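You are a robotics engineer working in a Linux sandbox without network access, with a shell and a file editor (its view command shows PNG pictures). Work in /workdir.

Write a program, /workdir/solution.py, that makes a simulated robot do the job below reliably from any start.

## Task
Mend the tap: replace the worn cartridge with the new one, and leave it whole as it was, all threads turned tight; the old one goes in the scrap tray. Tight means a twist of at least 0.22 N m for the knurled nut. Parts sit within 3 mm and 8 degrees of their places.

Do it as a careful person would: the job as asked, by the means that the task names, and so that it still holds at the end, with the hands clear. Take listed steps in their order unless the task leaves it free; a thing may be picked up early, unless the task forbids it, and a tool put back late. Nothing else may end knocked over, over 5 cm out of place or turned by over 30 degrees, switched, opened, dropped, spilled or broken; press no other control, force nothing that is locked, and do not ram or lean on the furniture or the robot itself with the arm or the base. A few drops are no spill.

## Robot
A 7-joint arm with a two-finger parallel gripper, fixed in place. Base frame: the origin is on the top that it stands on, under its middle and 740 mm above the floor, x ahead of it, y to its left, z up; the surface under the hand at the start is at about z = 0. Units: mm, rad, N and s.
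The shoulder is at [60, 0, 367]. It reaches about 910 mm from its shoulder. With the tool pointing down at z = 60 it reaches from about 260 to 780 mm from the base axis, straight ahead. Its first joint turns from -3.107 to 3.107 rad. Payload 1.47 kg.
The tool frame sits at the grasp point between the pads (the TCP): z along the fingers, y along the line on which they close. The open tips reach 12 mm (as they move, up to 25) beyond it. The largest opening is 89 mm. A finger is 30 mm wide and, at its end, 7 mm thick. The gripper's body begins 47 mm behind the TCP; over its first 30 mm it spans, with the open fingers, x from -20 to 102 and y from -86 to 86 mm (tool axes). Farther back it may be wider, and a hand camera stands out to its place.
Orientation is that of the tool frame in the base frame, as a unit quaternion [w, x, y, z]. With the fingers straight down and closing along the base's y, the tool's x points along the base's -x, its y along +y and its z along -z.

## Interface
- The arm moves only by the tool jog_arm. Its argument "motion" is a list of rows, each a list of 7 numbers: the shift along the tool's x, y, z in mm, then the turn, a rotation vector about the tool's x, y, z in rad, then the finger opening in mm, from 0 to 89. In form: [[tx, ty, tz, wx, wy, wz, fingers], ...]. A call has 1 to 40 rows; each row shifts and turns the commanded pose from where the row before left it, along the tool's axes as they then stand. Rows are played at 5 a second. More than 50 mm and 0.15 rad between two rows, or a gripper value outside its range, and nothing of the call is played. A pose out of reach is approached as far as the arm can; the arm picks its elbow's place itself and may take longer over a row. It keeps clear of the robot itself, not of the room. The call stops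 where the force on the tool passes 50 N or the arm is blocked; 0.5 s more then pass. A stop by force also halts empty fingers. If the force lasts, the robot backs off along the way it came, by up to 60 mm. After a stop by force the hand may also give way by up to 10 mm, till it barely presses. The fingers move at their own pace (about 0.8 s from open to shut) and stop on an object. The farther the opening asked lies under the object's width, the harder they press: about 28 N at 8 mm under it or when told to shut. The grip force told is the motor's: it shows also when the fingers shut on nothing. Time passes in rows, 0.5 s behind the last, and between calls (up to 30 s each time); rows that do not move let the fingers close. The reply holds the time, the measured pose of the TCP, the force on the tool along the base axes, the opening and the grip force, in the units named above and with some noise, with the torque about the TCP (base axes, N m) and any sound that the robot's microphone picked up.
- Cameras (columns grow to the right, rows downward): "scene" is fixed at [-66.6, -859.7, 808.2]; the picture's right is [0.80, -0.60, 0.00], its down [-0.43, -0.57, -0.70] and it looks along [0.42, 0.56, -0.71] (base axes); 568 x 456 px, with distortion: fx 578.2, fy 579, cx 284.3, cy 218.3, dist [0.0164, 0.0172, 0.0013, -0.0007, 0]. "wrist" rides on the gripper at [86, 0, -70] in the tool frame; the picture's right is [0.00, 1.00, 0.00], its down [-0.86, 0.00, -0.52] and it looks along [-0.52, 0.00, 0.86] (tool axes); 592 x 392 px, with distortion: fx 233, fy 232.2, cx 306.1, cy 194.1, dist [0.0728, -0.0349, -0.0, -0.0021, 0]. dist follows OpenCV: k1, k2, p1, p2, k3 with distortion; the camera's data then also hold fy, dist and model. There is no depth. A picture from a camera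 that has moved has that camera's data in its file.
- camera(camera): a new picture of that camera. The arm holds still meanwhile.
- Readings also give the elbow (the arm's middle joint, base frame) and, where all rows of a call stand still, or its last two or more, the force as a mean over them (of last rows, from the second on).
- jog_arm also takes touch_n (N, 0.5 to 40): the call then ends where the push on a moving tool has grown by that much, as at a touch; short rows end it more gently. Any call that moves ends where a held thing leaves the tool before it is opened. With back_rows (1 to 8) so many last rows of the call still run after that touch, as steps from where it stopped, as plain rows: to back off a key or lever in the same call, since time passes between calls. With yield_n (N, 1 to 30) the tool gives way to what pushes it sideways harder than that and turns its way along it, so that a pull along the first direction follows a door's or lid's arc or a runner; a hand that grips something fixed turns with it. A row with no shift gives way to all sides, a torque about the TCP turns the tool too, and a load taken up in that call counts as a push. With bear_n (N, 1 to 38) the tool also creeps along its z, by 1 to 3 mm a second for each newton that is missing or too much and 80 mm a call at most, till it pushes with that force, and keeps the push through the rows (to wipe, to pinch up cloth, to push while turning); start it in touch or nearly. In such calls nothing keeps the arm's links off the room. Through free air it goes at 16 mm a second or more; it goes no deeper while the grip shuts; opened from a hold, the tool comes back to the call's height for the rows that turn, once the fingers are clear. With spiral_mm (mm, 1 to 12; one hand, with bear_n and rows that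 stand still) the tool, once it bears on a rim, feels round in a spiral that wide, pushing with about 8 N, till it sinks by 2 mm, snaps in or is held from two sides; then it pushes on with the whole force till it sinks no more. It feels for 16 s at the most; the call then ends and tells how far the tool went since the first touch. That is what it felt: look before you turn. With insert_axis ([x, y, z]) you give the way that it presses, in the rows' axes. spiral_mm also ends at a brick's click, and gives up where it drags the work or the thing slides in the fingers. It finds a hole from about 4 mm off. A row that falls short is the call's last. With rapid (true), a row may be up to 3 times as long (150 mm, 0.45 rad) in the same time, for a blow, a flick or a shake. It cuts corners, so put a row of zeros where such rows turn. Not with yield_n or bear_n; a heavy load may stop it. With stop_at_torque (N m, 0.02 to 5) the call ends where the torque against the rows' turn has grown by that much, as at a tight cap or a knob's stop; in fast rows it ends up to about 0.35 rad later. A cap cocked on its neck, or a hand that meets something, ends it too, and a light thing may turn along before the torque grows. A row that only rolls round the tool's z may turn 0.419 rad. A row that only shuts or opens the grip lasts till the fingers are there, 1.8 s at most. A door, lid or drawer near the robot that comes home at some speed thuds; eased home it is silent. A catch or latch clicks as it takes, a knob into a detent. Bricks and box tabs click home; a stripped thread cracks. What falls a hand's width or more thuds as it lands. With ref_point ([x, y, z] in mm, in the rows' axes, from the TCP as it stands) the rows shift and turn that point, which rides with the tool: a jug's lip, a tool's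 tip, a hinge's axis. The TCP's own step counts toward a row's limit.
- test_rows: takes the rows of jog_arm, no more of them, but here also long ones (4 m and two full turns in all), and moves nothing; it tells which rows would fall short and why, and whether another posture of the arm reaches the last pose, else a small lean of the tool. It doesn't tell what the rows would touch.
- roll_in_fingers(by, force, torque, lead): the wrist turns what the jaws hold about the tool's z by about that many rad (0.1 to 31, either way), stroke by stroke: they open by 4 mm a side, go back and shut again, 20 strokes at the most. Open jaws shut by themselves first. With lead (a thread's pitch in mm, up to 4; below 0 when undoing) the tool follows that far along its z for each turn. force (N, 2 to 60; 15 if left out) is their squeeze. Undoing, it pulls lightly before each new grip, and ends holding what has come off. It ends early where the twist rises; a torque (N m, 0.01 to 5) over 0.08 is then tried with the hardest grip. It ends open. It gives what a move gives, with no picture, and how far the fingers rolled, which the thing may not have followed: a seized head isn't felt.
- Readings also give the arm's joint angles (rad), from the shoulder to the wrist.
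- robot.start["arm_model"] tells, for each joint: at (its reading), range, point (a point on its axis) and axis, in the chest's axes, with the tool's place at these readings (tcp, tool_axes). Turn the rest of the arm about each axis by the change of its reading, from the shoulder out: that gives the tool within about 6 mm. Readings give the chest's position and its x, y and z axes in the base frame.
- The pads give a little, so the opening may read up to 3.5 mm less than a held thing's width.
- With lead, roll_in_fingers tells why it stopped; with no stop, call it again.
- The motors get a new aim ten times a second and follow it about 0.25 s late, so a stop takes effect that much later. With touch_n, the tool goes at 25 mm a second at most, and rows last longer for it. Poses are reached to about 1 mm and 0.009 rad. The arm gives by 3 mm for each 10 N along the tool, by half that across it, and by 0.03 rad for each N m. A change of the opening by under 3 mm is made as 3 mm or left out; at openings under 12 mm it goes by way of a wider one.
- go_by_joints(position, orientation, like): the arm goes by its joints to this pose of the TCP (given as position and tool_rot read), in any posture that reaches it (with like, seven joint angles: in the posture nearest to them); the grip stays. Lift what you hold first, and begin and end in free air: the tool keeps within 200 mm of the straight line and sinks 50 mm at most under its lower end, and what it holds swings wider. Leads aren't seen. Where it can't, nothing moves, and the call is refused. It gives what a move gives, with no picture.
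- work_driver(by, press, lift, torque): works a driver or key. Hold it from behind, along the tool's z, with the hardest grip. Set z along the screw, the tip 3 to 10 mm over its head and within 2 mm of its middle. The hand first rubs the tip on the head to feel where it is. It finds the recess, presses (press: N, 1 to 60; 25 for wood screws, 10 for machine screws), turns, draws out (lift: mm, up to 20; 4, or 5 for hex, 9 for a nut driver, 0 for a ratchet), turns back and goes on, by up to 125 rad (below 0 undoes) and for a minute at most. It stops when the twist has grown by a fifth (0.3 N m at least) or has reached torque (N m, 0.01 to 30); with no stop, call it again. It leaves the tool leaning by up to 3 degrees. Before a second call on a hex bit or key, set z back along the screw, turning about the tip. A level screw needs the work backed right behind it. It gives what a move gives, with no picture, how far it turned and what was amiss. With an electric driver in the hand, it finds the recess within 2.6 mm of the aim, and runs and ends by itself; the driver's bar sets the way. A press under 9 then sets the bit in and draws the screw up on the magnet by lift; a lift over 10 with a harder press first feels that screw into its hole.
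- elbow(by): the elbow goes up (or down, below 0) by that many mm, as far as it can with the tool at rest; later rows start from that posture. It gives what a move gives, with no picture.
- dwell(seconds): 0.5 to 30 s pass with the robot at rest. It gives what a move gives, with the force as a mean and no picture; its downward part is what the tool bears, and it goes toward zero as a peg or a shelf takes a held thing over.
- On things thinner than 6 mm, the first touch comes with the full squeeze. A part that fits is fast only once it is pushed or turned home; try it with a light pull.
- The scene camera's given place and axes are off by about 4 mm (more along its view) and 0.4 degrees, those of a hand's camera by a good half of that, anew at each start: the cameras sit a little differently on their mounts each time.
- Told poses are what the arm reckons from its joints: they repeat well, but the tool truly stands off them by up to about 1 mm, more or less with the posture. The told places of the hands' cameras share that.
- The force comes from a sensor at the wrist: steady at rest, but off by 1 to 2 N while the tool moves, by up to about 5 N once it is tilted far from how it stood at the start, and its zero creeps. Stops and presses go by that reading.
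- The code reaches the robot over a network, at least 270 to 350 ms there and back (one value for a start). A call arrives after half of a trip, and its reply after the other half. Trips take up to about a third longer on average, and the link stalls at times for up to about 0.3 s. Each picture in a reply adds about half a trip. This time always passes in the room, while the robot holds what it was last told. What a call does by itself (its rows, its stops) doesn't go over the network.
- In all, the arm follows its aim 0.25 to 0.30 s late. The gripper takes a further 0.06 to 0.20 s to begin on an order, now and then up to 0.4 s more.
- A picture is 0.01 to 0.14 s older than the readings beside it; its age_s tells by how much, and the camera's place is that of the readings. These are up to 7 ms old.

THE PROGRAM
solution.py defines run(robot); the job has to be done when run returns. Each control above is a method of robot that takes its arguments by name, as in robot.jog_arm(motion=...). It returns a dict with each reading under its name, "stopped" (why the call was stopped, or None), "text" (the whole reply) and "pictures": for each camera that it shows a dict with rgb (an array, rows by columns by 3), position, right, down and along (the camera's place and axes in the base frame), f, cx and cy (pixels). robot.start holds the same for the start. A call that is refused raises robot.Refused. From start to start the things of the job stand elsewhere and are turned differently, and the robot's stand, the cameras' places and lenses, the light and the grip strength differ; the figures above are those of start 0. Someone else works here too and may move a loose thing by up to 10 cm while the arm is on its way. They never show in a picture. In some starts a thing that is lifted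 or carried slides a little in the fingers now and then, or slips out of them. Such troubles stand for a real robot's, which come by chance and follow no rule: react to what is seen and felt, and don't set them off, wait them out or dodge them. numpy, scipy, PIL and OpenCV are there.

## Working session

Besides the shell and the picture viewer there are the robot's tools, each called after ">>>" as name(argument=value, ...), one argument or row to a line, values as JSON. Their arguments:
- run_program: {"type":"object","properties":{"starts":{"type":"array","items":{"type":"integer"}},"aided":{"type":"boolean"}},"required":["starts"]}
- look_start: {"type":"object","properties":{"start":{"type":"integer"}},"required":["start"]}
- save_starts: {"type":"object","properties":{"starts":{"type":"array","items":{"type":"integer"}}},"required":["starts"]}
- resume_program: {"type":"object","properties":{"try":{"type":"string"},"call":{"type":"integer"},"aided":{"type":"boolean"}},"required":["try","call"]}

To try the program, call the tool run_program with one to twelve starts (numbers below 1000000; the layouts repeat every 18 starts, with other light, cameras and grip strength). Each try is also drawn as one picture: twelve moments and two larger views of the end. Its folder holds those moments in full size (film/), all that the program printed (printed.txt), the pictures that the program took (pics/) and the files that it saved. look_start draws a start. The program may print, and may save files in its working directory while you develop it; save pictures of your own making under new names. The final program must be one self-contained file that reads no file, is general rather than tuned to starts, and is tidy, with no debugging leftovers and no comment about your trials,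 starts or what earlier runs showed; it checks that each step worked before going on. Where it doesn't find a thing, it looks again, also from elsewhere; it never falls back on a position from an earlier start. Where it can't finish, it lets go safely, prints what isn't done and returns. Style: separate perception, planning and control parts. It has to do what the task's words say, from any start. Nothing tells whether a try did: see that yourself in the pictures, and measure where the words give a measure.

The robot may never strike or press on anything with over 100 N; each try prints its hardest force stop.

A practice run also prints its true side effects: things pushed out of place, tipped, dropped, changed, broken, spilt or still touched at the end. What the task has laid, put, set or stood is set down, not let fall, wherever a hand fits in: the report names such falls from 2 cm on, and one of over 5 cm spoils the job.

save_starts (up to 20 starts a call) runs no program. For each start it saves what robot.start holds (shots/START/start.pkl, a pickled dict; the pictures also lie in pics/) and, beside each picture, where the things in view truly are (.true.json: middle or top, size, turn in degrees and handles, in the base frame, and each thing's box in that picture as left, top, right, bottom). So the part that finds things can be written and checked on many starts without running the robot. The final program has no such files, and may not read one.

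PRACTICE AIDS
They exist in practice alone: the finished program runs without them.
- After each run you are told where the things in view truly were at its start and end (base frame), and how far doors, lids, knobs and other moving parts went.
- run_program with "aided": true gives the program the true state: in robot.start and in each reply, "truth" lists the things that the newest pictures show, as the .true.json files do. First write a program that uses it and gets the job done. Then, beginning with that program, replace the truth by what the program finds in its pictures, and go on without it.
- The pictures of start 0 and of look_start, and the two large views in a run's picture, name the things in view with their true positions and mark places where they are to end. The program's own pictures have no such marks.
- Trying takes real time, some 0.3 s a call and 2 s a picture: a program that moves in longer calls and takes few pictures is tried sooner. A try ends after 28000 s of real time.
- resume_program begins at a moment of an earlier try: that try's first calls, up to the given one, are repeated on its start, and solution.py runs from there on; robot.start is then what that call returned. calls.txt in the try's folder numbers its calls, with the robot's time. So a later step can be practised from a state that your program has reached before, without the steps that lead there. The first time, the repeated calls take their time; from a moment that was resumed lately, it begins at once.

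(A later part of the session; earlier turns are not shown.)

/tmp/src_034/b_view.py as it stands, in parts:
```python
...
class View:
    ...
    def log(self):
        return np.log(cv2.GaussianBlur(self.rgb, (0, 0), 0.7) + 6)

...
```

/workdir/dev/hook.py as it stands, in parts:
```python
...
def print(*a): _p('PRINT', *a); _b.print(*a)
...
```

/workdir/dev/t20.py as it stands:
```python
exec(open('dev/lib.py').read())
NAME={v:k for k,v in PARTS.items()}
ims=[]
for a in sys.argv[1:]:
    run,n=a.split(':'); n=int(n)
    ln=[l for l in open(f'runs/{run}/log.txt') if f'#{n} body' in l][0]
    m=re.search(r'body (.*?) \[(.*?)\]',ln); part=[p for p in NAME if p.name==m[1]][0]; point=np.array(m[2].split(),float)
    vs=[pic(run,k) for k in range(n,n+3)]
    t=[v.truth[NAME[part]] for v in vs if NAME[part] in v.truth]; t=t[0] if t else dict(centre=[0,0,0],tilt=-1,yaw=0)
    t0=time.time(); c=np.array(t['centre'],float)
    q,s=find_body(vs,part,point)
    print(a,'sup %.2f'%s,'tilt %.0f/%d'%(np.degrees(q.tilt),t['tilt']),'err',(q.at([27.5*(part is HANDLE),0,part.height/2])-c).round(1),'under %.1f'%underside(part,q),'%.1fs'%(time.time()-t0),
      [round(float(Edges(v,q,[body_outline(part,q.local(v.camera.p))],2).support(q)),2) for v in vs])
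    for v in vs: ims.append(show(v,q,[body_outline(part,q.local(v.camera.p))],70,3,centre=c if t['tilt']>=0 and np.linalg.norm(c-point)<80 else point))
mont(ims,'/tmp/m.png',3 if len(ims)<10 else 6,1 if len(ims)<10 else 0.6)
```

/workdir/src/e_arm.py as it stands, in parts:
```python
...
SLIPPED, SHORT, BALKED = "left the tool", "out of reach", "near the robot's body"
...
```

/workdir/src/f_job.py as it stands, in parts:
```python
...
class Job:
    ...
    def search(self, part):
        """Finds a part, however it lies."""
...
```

>>> run_program(
  starts=[8,3],
  aided=true,
)

```text
start 8: the program ran to its end; ended at 4481 s after 1366 calls; force stops 0; side effects: none; picture: runs/042_start8/film.png
truly, at the start (base frame, mm): new cartridge middle [706.0, 92.0, 33.0], turned -73.0 degrees; dome cover middle [550.0, 275.0, 104.0], turned 0.0 degrees; tap handle middle [550.0, 248.0, 138.0], turned 0.0 degrees; scrap top [297.0, 328.0, 4.0], turned 9.0 degrees; scrap tray middle [297.0, 328.0, 13.0], turned 9.0 degrees
truly, at the end (base frame, mm): new cartridge middle [706.0, 92.0, 33.0], turned -73.0 degrees; dome cover middle [550.0, 275.0, 104.0], turned 0.0 degrees; tap handle middle [554.0, 161.0, 16.0], turned 172.0 degrees; scrap top [297.0, 328.0, 4.0], turned 9.0 degrees; scrap tray middle [297.0, 328.0, 13.0], turned 9.0 degrees; tap leaflet middle [404.0, 532.0, 133.0], turned 2.0 degrees
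truly, parts that move: tool box lid turns from 0 (shut) to 105 (open) degrees: -0 at the start, -0 to -0 on the way, -0 at the end
Mishap: the handle slipped out of the fingers.
held upright at t=159
('roll', 1.11, 50) found with tilt 85; Mishap: the handle was not reached.
Mishap: the handle was not reached.
Mishap: the handle slipped out of the fingers.
Mishap: the handle does not stay standing in its place.
Mishap: the handle slipped out of the fingers.
Mishap: the handle slipped out of the fingers.
Mishap: the handle was not reached.
Mishap: the handle slipped out of the fingers.
held upright at t=4183
('roll', -1.11, 50) found with tilt 91; held upright at t=4465
t 4481.2 looks 481

start 3: the program ran to its end; ended at 1551 s after 486 calls; force stops 0; side effects: none; picture: runs/042_start3/film.png
truly, at the start (base frame, mm): new cartridge middle [480.0, -446.0, 33.0], turned -35.0 degrees; dome cover middle [400.0, -325.0, 104.0], turned 180.0 degrees; tap handle middle [400.0, -298.0, 138.0], turned 180.0 degrees; scrap top [640.0, -244.0, 4.0], turned -151.0 degrees
truly, at the end (base frame, mm): new cartridge middle [480.0, -446.0, 33.0], turned -35.0 degrees; dome cover middle [400.0, -325.0, 104.0], turned 180.0 degrees; tap handle middle [420.0, -204.0, 16.0], turned -48.0 degrees; worn cartridge middle [400.0, -324.0, 105.0], turned 180.0 degrees; scrap top [640.0, -244.0, 4.0], turned -151.0 degrees; scrap tray middle [640.0, -244.0, 13.0], turned -151.0 degrees
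truly, parts that move: tool box lid turns from 0 (shut) to 105 (open) degrees: -0 at the start, -0 to -0 on the way, -0 at the end
held upright at t=97
('roll', 1.11, 50) found with tilt 0; held upright at t=293
('roll', 1.41, 80) found with tilt 178; held upright at t=1438
('roll', -1.11, 50) found with tilt 0; held upright at t=1535
t 1551.3 looks 170
```

```bash
cd /workdir && cat > dev/sum.sh <<'EOF'
#!/bin/sh
# short story of the recoveries in a run: the last body fit of each search, grasps, parks, mishaps
python3 - "$@" <<'PY'
import sys,re
L=open(f'/workdir/runs/{sys.argv[1]}/log.txt').read().split('\n'); body=[]; out=[]
for i,l in enumerate(L):
    s=l.strip()
    if ' body ' in s: body.append(s); continue
    key=s.startswith(('take_awk','take_stand','set_down','PRINT','FORCED','untwist','raise_el','| SHORT')) or 'passed its limit' in s
    if key:
        if body:
            b=max(body,key=lambda b: float(re.search(r'sup (\S+)',b)[1])); out.append('  [%d looks] '%len(body)+b[2:].replace('array','')[:130]); body=[]
        if s.startswith('take_awk'): s+=' '+next((x.strip() for x in L[i+1:i+6] if '->' in x),'')
        out.append(s[:120])
a,b=(map(int,sys.argv[2:4]) if len(sys.argv)>2 else (0,999)); print('\n'.join(out[a:b]))
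PY
EOF
chmod +x dev/sum.sh; dev/sum.sh 042_start3; echo; dev/sum.sh 042_start8 0 75
```

```text
raise_elbow t=0
set_down t=64 [ 400.1 -184.9   28.9] y-30 p-0 r0.0
take_standing t=76 handle
raise_elbow t=76
FORCED DROP ('roll', 1.11, 50)
  [5 looks] #29 body handle [ 367.7 -169.5    0. ] sup 0.64 tilt 2 TRUE (0, ([ 4.6, 27.6,  0.4]))
take_standing t=259 handle
| SHORT row 1 (row 1: the arm is stretched; short by 15.0 mm and 0.0 rad) [ 408.7 -189.9   81.7]
FORCED DROP ('roll', 1.41, 80)
  [3 looks] #44 body handle [260.4 -97.3   0. ] sup 0.59 tilt 178 TRUE (177, ([  8.4, -25.9,   0.1]))
take_awkward t=398 handle -> [ 275.4 -121.8   33. ] y-71 p-0 r0.7
set_down t=434 [ 380.  -164.3   34.4] y-71 p-2 r0.8
  [1 looks] #49 body handle [ 372.6 -144.3    0. ] sup 0.62 tilt 176 TRUE (177, ([  9.2, -24.5,  -0.3]))
take_awkward t=470 handle -> [ 378.6 -158.4   32.2] y108 p17 r-2.3
set_down t=522 [ 562.1 -104.    30.3] y-3 p-60 r-0.2
  [7 looks] #54 body handle [559.2 -52.1   0. ] sup 0.49 tilt 90 TRUE (90, ([ 18. , -18.7,   3.1]))
raise_elbow t=717
raise_elbow t=732
  [4 looks] #86 body handle [ 616.  -122.6    0. ] sup 0.20 tilt 90 TRUE (90, ([ 30.9, -35. ,   7.6]))
raise_elbow t=855
  [8 looks] #93 body handle [ 556.3 -260.6    0. ] sup 0.27 tilt 98 TRUE (90, ([ -28.2, -240.6,   20. ]))
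raise_elbow t=1066
  [3 looks] #130 body handle [ 168.3 -129.2    0. ] sup 0.12 tilt 145 TRUE (90, ([-415.7,  -41.6,   27.1]))
raise_elbow t=1189
  [1 looks] #134 body handle [243.7 105.1   0. ] sup 0.44 tilt 93 TRUE (90, ([-341. ,  183.1,    6.8]))
raise_elbow t=1202
raise_elbow t=1223
  [3 looks] #140 body handle [ 345.2 -325.     0. ] sup 0.36 tilt 66 TRUE (90, ([-181.8, -288.7,   21.2]))
raise_elbow t=1276
  [2 looks] #149 body handle [ 400.2 -324.9  121.5] sup 0.36 tilt 168 TRUE (90, ([-183.3, -264.6,  125.1]))
take_awkward t=1322 handle -> [560.  -86.3  37.2] y41 p-0 r-0.9
set_down t=1364 [ 535.7 -122.6   19.2] y-5 p-60 r-0.2
  [1 looks] #154 body handle [ 555.3 -115.4   -0. ] sup 0.59 tilt 2 TRUE (0, ([-12.8, -22.8,   0.9]))
take_standing t=1404 handle
FORCED DROP ('roll', -1.11, 50)
raise_elbow t=1468
untwist t=1476 [ 402.1 -141.   420. ] y-22 p-0 r0.0
  [1 looks] #162 body handle [ 470.  -181.2   -0. ] sup 0.56 tilt 2 TRUE (0, ([21.4, 18.7,  0.5]))
take_standing t=1505 handle
set_down t=1539 [ 440.7 -184.6   30.2] y41 p0 r-1.2

raise_elbow t=0
set_down t=66 [529.6 134.7  29.6] y30 p0 r-0.2
take_standing t=79 handle
PRINT Mishap: the handle slipped out of the fingers.
  [1 looks] #15 body handle [552.6 144.5   0. ] sup 0.51 tilt 0 TRUE (0, ([22.9, 14.6, -0. ]))
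take_standing t=126 handle
raise_elbow t=126
| SHORT row 11 (row 11: the arm is stretched; short by 1.0 mm and 0.087 rad) [528.6 135.5 119.8]
| SHORT row 3 (row 3: the arm is stretched; short by 14.0 mm and 0.0 rad) [526.5 134.8  92.8]
| SHORT row 1 (row 1: the arm is stretched; short by 25.0 mm and 0.0 rad) [526.5 134.7  93.4]
FORCED DROP ('roll', 1.11, 50)
  [9 looks] #23 body handle [553.8 206.7   0. ] sup 0.34 tilt 148 TRUE (90, ([-28.7,  -2.7,   0.7]))
raise_elbow t=428
  [3 looks] #57 body handle [569.1 185.5   0. ] sup 0.45 tilt 85 TRUE (90, ([-23.3, -14. ,   5.1]))
raise_elbow t=509
  [2 looks] #68 body handle [389.8 338.8   0. ] sup 0.26 tilt 96 TRUE (90, ([-162. ,  100.5,   -4.5]))
raise_elbow t=565
  [4 looks] #79 body handle [ 649.9 -135.2    0. ] sup 0.32 tilt 99 TRUE (90, ([  42.7, -383.4,   21.1]))
raise_elbow t=696
  [3 looks] #96 body handle [669.8 214.9   0. ] sup 0.32 tilt 89 TRUE (90, ([57.6, 33.6, 25.7]))
raise_elbow t=808
  [7 looks] #109 body handle [604.8 274.8   0. ] sup 0.35 tilt 71 TRUE (90, ([ 4.4, 84.3, 24.1]))
take_awkward t=980 handle -> [549.4 210.6  37.6] y-58 p-0 r1.4
PRINT Mishap: the handle was not reached.
  [11 looks] #125 body handle [537.4 210.6   0. ] sup 0.39 tilt 99 TRUE (90, ([-26.1,  -9.7,   4. ]))
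raise_elbow t=1333
  [5 looks] #160 body handle [ 361.8 -139.2    0. ] sup 0.30 tilt 70 TRUE (90, ([-207.4, -377.2,   -1.5]))
raise_elbow t=1464
  [13 looks] #211 body handle [604.8 274.8   0. ] sup 0.42 tilt 72 TRUE (90, ([ 6.5, 84.2, 27.8]))
take_awkward t=1830 handle -> [604.1 269.7  48.6] y123 p-57 r-1.7
PRINT Mishap: the handle was not reached.
  [13 looks] #224 body handle [559.8 202.4   0. ] sup 0.46 tilt 83 TRUE (90, ([-23. , -13.8,   5.7]))
raise_elbow t=2207
  [3 looks] #273 body handle [721.8 334.9   0. ] sup 0.25 tilt 95 TRUE (90, ([121.5,  93.6,  -5.8]))
raise_elbow t=2296
  [7 looks] #280 body handle [ 641.9 -155.2    0. ] sup 0.40 tilt 100 TRUE (90, ([  81.5, -390.9,    2.1]))
raise_elbow t=2529
  [4 looks] #316 body handle [549.8 274.8 121.5] sup 0.34 tilt 152 TRUE (90, ([-16.5,  72.8, 120.2]))
take_awkward t=2602 handle -> [549.4 210.5  37.9] y-57 p-0 r1.4
PRINT Mishap: the handle slipped out of the fingers.
  [3 looks] #327 body handle [570.7 181.6   0. ] sup 0.62 tilt 178 TRUE (177, ([-23.5, -15.4,  -0.3]))
take_awkward t=2717 handle -> [559.2 169.5  32.2] y35 p-17 r-0.3
set_down t=2755 [546.6 132.6  34.1] y35 p-15 r-0.3
  [2 looks] #335 body handle [545.7 135.9   0. ] sup 0.65 tilt 177 TRUE (177, ([-22.8, -14.9,  -1. ]))
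take_awkward t=2816 handle -> [550.2 136.1  33. ] y34 p-0 r-0.3
set_down t=2853 [550.5 135.3  35.6] y34 p3 r-0.3
  [3 looks] #347 body handle [569.8 147.2   0. ] sup 0.57 tilt 176 TRUE (177, ([-23.1, -14.9,  -0.3]))
take_awkward t=2941 handle -> [549.9 135.1  33. ] y33 p-0 r-0.3
set_down t=2975 [550.9 135.5  34.7] y33 p4 r-0.3
  [3 looks] #359 body handle [570. 147.   0.] sup 0.59 tilt 178 TRUE (177, ([-23.3, -15. ,  -0.3]))
take_awkward t=3061 handle -> [549.8 133.9  33. ] y35 p-0 r-0.3
raise_elbow t=3061
set_down t=3096 [549.6 134.7  34.4] y35 p1 r-0.3
  [2 looks] #367 body handle [546.1 135.7   0. ] sup 0.71 tilt 177 TRUE (177, ([-22.8, -14.4,  -1. ]))
take_awkward t=3156 handle -> [550.2 135.6  33. ] y33 p-0 r-0.3
set_down t=3190 [550.6 135.3  35.3] y33 p3 r-0.3
  [1 looks] #372 body handle [546.2 135.    0. ] sup 0.65 tilt 177 TRUE (177, ([-22.7, -14.8,  -1. ]))
take_awkward t=3225 handle -> [550.4 135.3  33. ] y33 p-0 r-0.3
set_down t=3259 [550.2 135.1  35.5] y33 p3 r-0.3
  [2 looks] #380 body handle [545.8 135.6   0. ] sup 0.70 tilt 177 TRUE (177, ([-23.2, -14.6,  -1.1]))
PRINT Mishap: the handle does not stay standing in its place.
take_awkward t=3331 handle -> [549.8 135.4  33. ] y34 p-0 r-0.3
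set_down t=3359 [550.6 135.4  35.9] y33 p3 r-0.3
  [2 looks] #388 body handle [546.5 134.5   0. ] sup 0.66 tilt 177 TRUE (177, ([-23.5, -15.3,  -1. ]))
take_awkward t=3420 handle -> [550.6 134.7  33. ] y34 p-0 r-0.3
set_down t=3456 [550.7 135.4  35.2] y34 p3 r-0.3
  [1 looks] #393 body handle [542.5 134.9   0. ] sup 0.60 tilt 176 TRUE (177, ([-22.7, -14.6,  -1. ]))
take_awkward t=3491 handle -> [554.8 138.3  32.2] y33 p17 r-0.3
set_down t=3532 [532.  129.9  31. ] y15 p-60 r0.0
  [1 looks] #398 body handle [525.6 158.7   0. ] sup 0.55 tilt 90 TRUE (90, ([ 22.4, -14.7,   3.7]))
take_awkward t=3572 handle -> [524.8 145.8  37.8] y-123 p-0 r2.4
PRINT Mishap: the handle slipped out of the fingers.
  [1 looks] #402 body handle [517.1 206.7   0. ] sup 0.62 tilt 179 TRUE (177, ([ 24.9, -10.3,  -0.4]))
take_awkward t=3637 handle -> [556.5 183.9  30.3] y156 p-32 r-2.4
PRINT Mishap: the handle slipped out of the fingers.
```

```bash
cd /workdir && python3 dev/t20.py 042_start8:23 042_start8:224 042_start3:54
```

```text
042_start8:23 sup 0.34 tilt 148/90 err [-1.9  2.7  3.6] under -2.3 7.9s [0.36, 0.38, 0.28]
042_start8:224 sup 0.46 tilt 90/90 err [0.1 0.5 3. ] under -0.2 7.6s [0.47, 0.42, 0.48]
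042_start3:54 sup 0.45 tilt 90/90 err [0.1 2.  2.2] under -0.9 7.3s [0.38, 0.38, 0.58]
```

View /tmp/m.png

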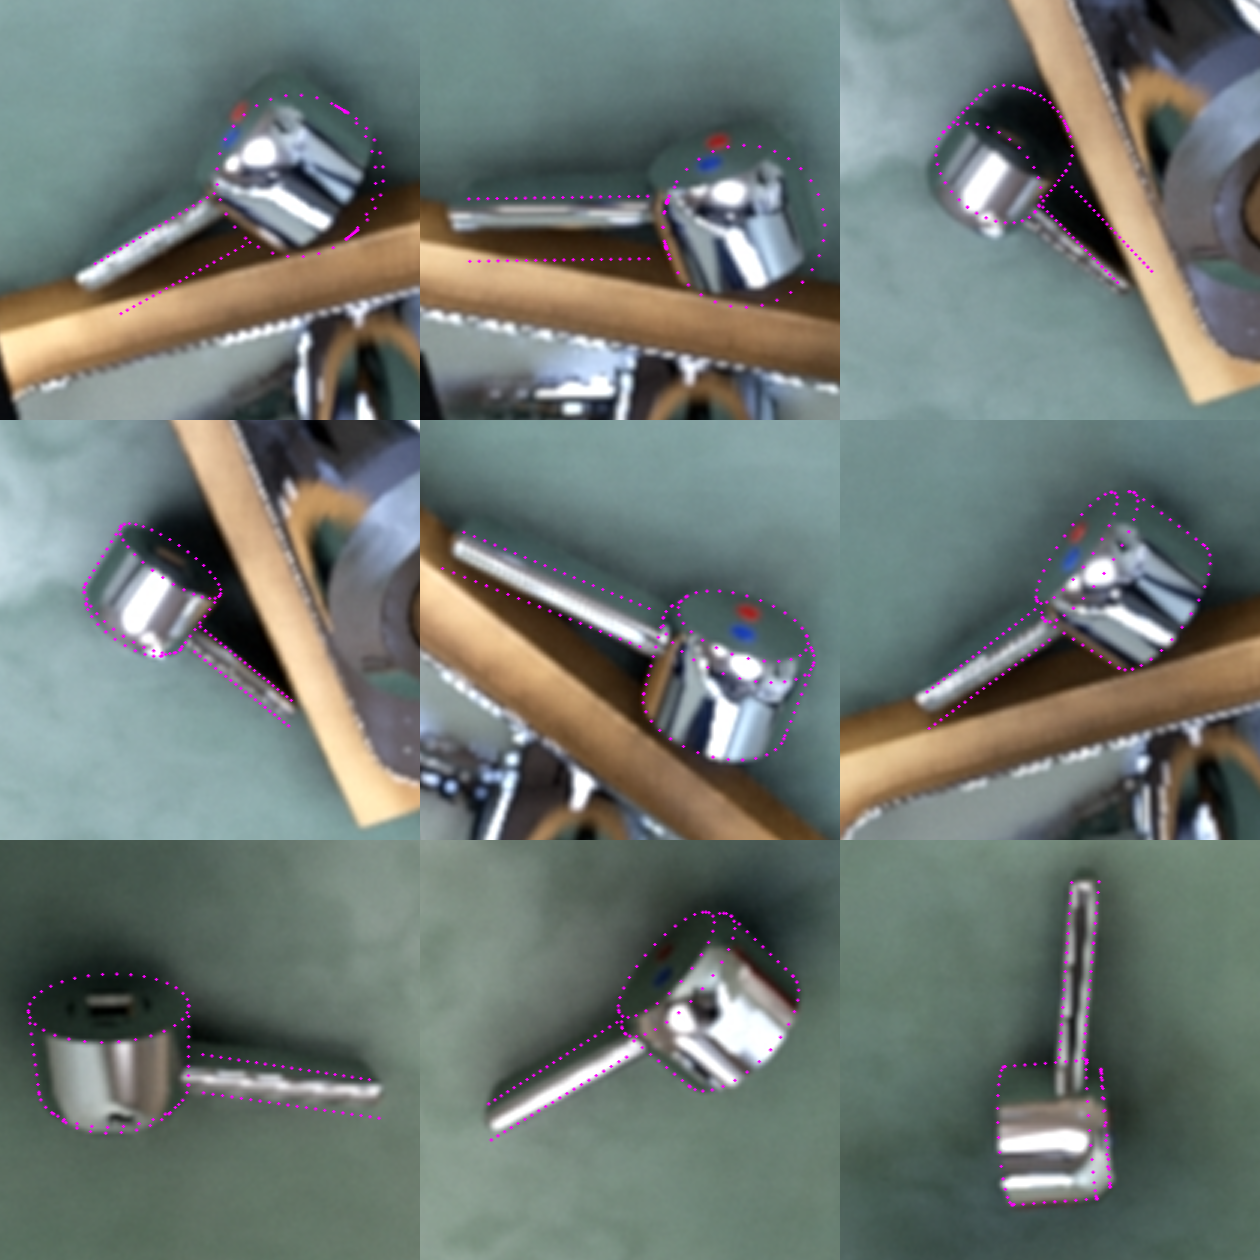

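```bash
cd /workdir; ls; wc -l src/*; cat mk.sh; cat src/a_head.py src/b_view.py
```

```text
dev
mk.sh
pics
runs
shots
solution.py
src
start0
  122 src/a_head.py
  150 src/b_view.py
  416 src/c_fit.py
  474 src/d_plan.py
  196 src/e_arm.py
  577 src/f_job.py
 1935 total
#!/bin/sh
cd /workdir; cat src/a_head.py src/b_view.py src/c_fit.py src/d_plan.py src/e_arm.py src/f_job.py "$@" > solution.py; python3 -c "import ast;ast.parse(open('solution.py').read())"; python3 -m pyflakes solution.py 2>/dev/null | head
"""Mend a single-lever tap: swap the worn cartridge for the new one.

Perception finds the tap, the tray and the loose parts, planning chooses places and hand
poses, control moves the arm, and Job strings the steps together and checks each of them.
Lengths are in mm, angles in rad, forces in N, all in the base frame unless said otherwise.
"""
from contextlib import suppress
from dataclasses import dataclass, replace
from functools import cache, cached_property
from itertools import combinations, product

import cv2
import numpy as np
from scipy import ndimage
from scipy.optimize import least_squares
from scipy.signal import fftconvolve
from scipy.spatial.transform import Rotation

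# ======================================================================================
# The things of the job
# ======================================================================================

UP = np.array([0.0, 0.0, 1.0])
BOARD_HALF = np.array([44.6, 139.6])    # along and across the lever
BOARD_TOP = 21.4
SPOUT_YAW = np.radians(120)             # from the lever
SPOUT_LINE = [[0, 0, 52], [170, 0, 122], [190, 0, 112], [197, 0, 92]]
TRAY_HALF = np.array([65.0, 50.0])
TRAY_FLOOR, TRAY_RIM = 4.0, 25.0
THREAD_PITCH = 1.5
NUT_TORQUE = 0.33                       # N m; tight is 0.22 or more
DOT_OFFSET, DOT_HEIGHT = 6.0, 28.2      # the blue and the red dot on the handle
LEVER = np.array([[24.0, 0.0, 20.2], [72.0, 0.0, 28.2]])      # the middle line of the handle's lever
LEVER_HALF = np.array([0.0, 8.5, 3.3])                        # its oval section
WAIST = 17.0                            # how far from its foot a fallen part is taken
LEANING = 0.25                          # a part that is tilted by more has fallen over


@dataclass(frozen=True)
class Part:
    name: str
    radius: float       # of its foot
    height: float
    width: float        # where the fingers take it
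    opening: float      # of the fingers before they take it
    hold: float         # height of the TCP over its foot when it is held
    home: float         # height of its foot on the whole tap
    entry: float        # height of its foot where it first meets the tap
    rest: float         # height of its foot when it is put on, but not yet pressed or screwed home
    steady: float       # let go with no more tilt than this, it settles on its foot
    profile: tuple      # radii and heights of the corners of its round body, anticlockwise


HANDLE = Part("handle", 20.0, 32.0, 40.0, 70.0, 29.5, 122.0, 138.0, 123.5, 0.65,
              ((0, 0), (20, 0), (20, 24), (17, 28), (0, 28)))
DOME = Part("dome cover", 26.5, 28.0, 53.0, 80.0, 27.0, 90.0, 110.0, 91.5, 0.65,
            ((24.3, 0), (26.8, 0), (26.8, 19.8), (18.7, 28), (12.85, 28), (24.3, 19)))
NUT = Part("knurled nut", 23.0, 16.0, 46.0, 72.0, 26.5, 92.0, 108.0, 96.7, 0.65,
           ((20.5, 0), (23.5, 0), (23.5, 16), (12.3, 16), (12.3, 11), (20.5, 11)))
WORN = Part("worn cartridge", 16.5, 66.0, 24.0, 50.0, 62.0, 72.0, 102.0, 72.0, 0.15,
            ((0, 0), (16.5, 0), (16.5, 32), (12, 32), (12, 45), (6, 45), (6, 66), (0, 66)))
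NEW = replace(WORN, name="new cartridge")
HUB = replace(HANDLE, name="handle without its lever")
CARTRIDGES = (WORN, NEW)


def wrap(angle):
    return (angle + np.pi) % (2 * np.pi) - np.pi


def turn_z(angle):
    return Rotation.from_rotvec([0, 0, angle]).as_matrix()


def turn_y(angle):
    return Rotation.from_rotvec([0, angle, 0]).as_matrix()


@dataclass(frozen=True, eq=False)
class Pose:
    """A frame.

    A part's origin is the middle of its foot, z its axis, and x runs along its lever or lug.
    The hand's origin is the TCP, x points to its camera and z from the fingers to the wrist.
    """
    p: np.ndarray
    R: np.ndarray

    @staticmethod
    def of(x, y, z, yaw=0.0, pitch=0.0):
        return Pose(np.array([x, y, z], float), turn_z(yaw) @ turn_y(pitch))

    @property
    def yaw(self):
        return np.arctan2(-self.R[0, 1], self.R[1, 1])

    @property
    def pitch(self):
        return np.arctan2(-self.R[2, 0], self.R[2, 2])

    @property
    def tilt(self):
        return np.arccos(np.clip(self.R[2, 2], -1, 1))

    def at(self, points):
        return np.asarray(points, float) @ self.R.T + self.p

    def local(self, points):
        return (np.asarray(points, float) - self.p) @ self.R

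    def __matmul__(self, other):
        return Pose(self.at(other.p), self.R @ other.R)

    def inverse(self):
        return Pose(-self.p @ self.R, self.R.T)

    def shifted(self, shift):
        return Pose(self.p + shift, self.R)

    def nudged(self, change):
        """Shifted by change[:3] and turned by change[3:], both in its own axes."""
        return self @ Pose(np.asarray(change[:3], float), Rotation.from_rotvec(change[3:]).as_matrix())


# ======================================================================================
# Perception
# ======================================================================================

def told_camera(picture):
    axes = np.column_stack([picture["right"], picture["down"], picture["along"]])
    return Pose(np.array(picture["position"], float), Rotation.from_matrix(axes).as_matrix())


class View:
    """One picture with its camera, and the hand that carried it, if any."""

    def __init__(self, picture, camera, hand=None):
        self.rgb = np.asarray(picture["rgb"], np.float32)
        self.camera, self.hand = camera, hand
        self.focal = np.array([picture["f"], picture.get("fy", picture["f"])], float)
        self.centre = np.array([picture["cx"], picture["cy"]], float)
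        self.dist = np.array(picture.get("dist", [0] * 5), float)

    def project(self, points, camera=None):
        """Pixels of points; those outside the lens's cone land far outside the picture."""
        q = (camera or self.camera).local(points)
        depth = np.maximum(q[..., 2], 1e-3)
        x, y = q[..., 0] / depth, q[..., 1] / depth
        r = np.minimum(x * x + y * y, 2.6)
        k1, k2, p1, p2, k3 = self.dist
        gain = 1 + r * (k1 + r * (k2 + r * k3))
        inside = r < 2.6
        u = x * gain + inside * (2 * p1 * x * y + p2 * (r + 2 * x * x))
        v = y * gain + inside * (p1 * (r + 2 * y * y) + 2 * p2 * x * y)
        return np.clip(np.stack([u, v], -1) * self.focal + self.centre, -9999, 9999)

    def shows(self, points, border=2):
        pixels = self.project(points)
        return np.all((pixels > border) & (pixels < np.array(self.rgb.shape[1::-1]) - 1 - border), -1)

    @staticmethod
    def sample(image, pixels, outside=0.0):
        """Interpolated values of an image at a two-dimensional array of pixels."""
        pixels = pixels.astype(np.float32)
        return cv2.remap(np.asarray(image, np.float32), pixels[..., 0], pixels[..., 1], cv2.INTER_LINEAR,
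                         borderValue=(outside,) * 3)

    @cached_property
    def log(self):
        return np.log(cv2.GaussianBlur(self.rgb, (0, 0), 0.7) + 6)

    @cached_property
    def grey(self):
        return np.sqrt(self.rgb.mean(-1) + 4)

    @cached_property
    def warm(self):
        """Log ratios red over green and green over blue."""
        return self.log[..., 0] - self.log[..., 1], self.log[..., 1] - self.log[..., 2]

    @cached_property
    def wood(self):
        rg, gb = self.warm
        return (rg > 0.08) & (rg < 0.62) & (gb > 0.22)

    @cached_property
    def red(self):
        rg, gb = self.warm
        return (rg > 0.7) & (gb < 0.45 * rg)

    @cached_property
    def yellow(self):
        rg, gb = self.warm
        return gb - 2 * np.abs(rg) > 0.3

    @cached_property
    def blue(self):
        return self.log[..., 2] - self.log[..., :2].max(-1) > 0.35

    @cached_property
    def table(self):
        """Pixels that show the green table top."""
        rg, gb = (cv2.GaussianBlur(ratio, (0, 0), 1.0) for ratio in self.warm)
        green = (gb - rg) / 2
        fits = (rg < 0) & (gb > -0.1) & (self.rgb[..., 1] > 18)
        sure = green[fits & (green > 0.11)]
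        if sure.size < 500:
            return np.zeros(green.shape, bool)
        mask = (fits & (green > 0.64 * np.median(sure))).astype(np.uint8)
        return cv2.morphologyEx(mask, cv2.MORPH_OPEN, np.ones((4, 4), np.uint8)) > 0

    @cached_property
    def steel(self):
        return ~(self.table | self.wood | self.red | self.yellow | self.blue)

    @cached_property
    def ridges(self):
        """For eight directions of the normal, how clear an edge each pixel shows, from 0 to 1."""
        light = cv2.GaussianBlur(np.sqrt(self.rgb + 4), (0, 0), 0.8)
        dx, dy = cv2.Sobel(light, -1, 1, 0), cv2.Sobel(light, -1, 0, 1)
        slopes = np.array([np.linalg.norm(np.cos(angle) * dx + np.sin(angle) * dy, axis=-1)
                           for angle in np.arange(8) * np.pi / 8], np.float32)
        clear = np.maximum(slopes - 1.5 * np.roll(slopes, 4, 0), 0)
        return clear / (clear + 3 * np.median(slopes) + 1.5)

    @cached_property
    def wide_ridges(self):
        return ndimage.gaussian_filter(ndimage.maximum_filter(self.ridges, (1, 3, 3)), (0, 1, 1))


def level_grid(centre, reach, step, height):
    offsets = np.arange(-round(reach / step), round(reach / step) + 1) * step
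    x, y = np.meshgrid(centre[0] + offsets, centre[1] + offsets, indexing="ij")
    return np.stack([x, y, np.full_like(x, height)], -1)


def find_rectangle(view, mask, height, half, hollow, centre, reach, step):
    """Best place on the table for a level rectangle (with a hollow) that mask shows, and its score."""
    grid = level_grid(centre, reach, step, height)
    pixels = view.project(grid)
    seen, table = view.sample(mask, pixels), view.sample(view.table, pixels)
    offsets = level_grid((0, 0), np.hypot(*half) + 30, step, 0)
    best = (None, -np.inf)
    yaws = np.radians(np.arange(0, 180, 6))
    for _ in range(2):
        for yaw in yaws:
            local = np.abs(offsets @ turn_z(yaw))[..., :2]
            whole = np.all(local < half, -1)
            within = whole & ~np.all(local < hollow, -1)
            around = np.all(local < half + 28, -1) & ~np.all(local < half + 6, -1)
            core = np.all(local < hollow - 6, -1)
            around = around / around.sum()
            score = (fftconvolve(seen, within / within.sum() - around - 0.7 * core / max(core.sum(), 1), "same")
                     + 0.6 * fftconvolve(table, around - whole / whole.sum(), "same"))
            index = np.unravel_index(score.argmax(), score.shape)
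            if score[index] > best[1]:
                best = (Pose.of(*grid[index][:2], 0, yaw), score[index])
        yaws = best[0].yaw + np.radians([-4, -2, 2, 4])
    return best


def find_board(view, centre=(250, 0), reach=850):
    """The tap's board, roughly; the lever's side is taken to be the one toward the robot."""
    board, score = find_rectangle(view, view.wood, BOARD_TOP - 4, BOARD_HALF, BOARD_HALF - 15, centre, reach, 4.0)
    if score < 0.6:
        return None
    return board if board.R[:, 0] @ board.p < 0 else board @ Pose.of(0, 0, 0, np.pi)


def find_tray(view, centre=(250, 0), reach=850, step=5.0):
    tray, score = find_rectangle(view, view.red, 18, TRAY_HALF, np.zeros(2), centre, reach, step)
    return tray if score > 0.85 else None
```

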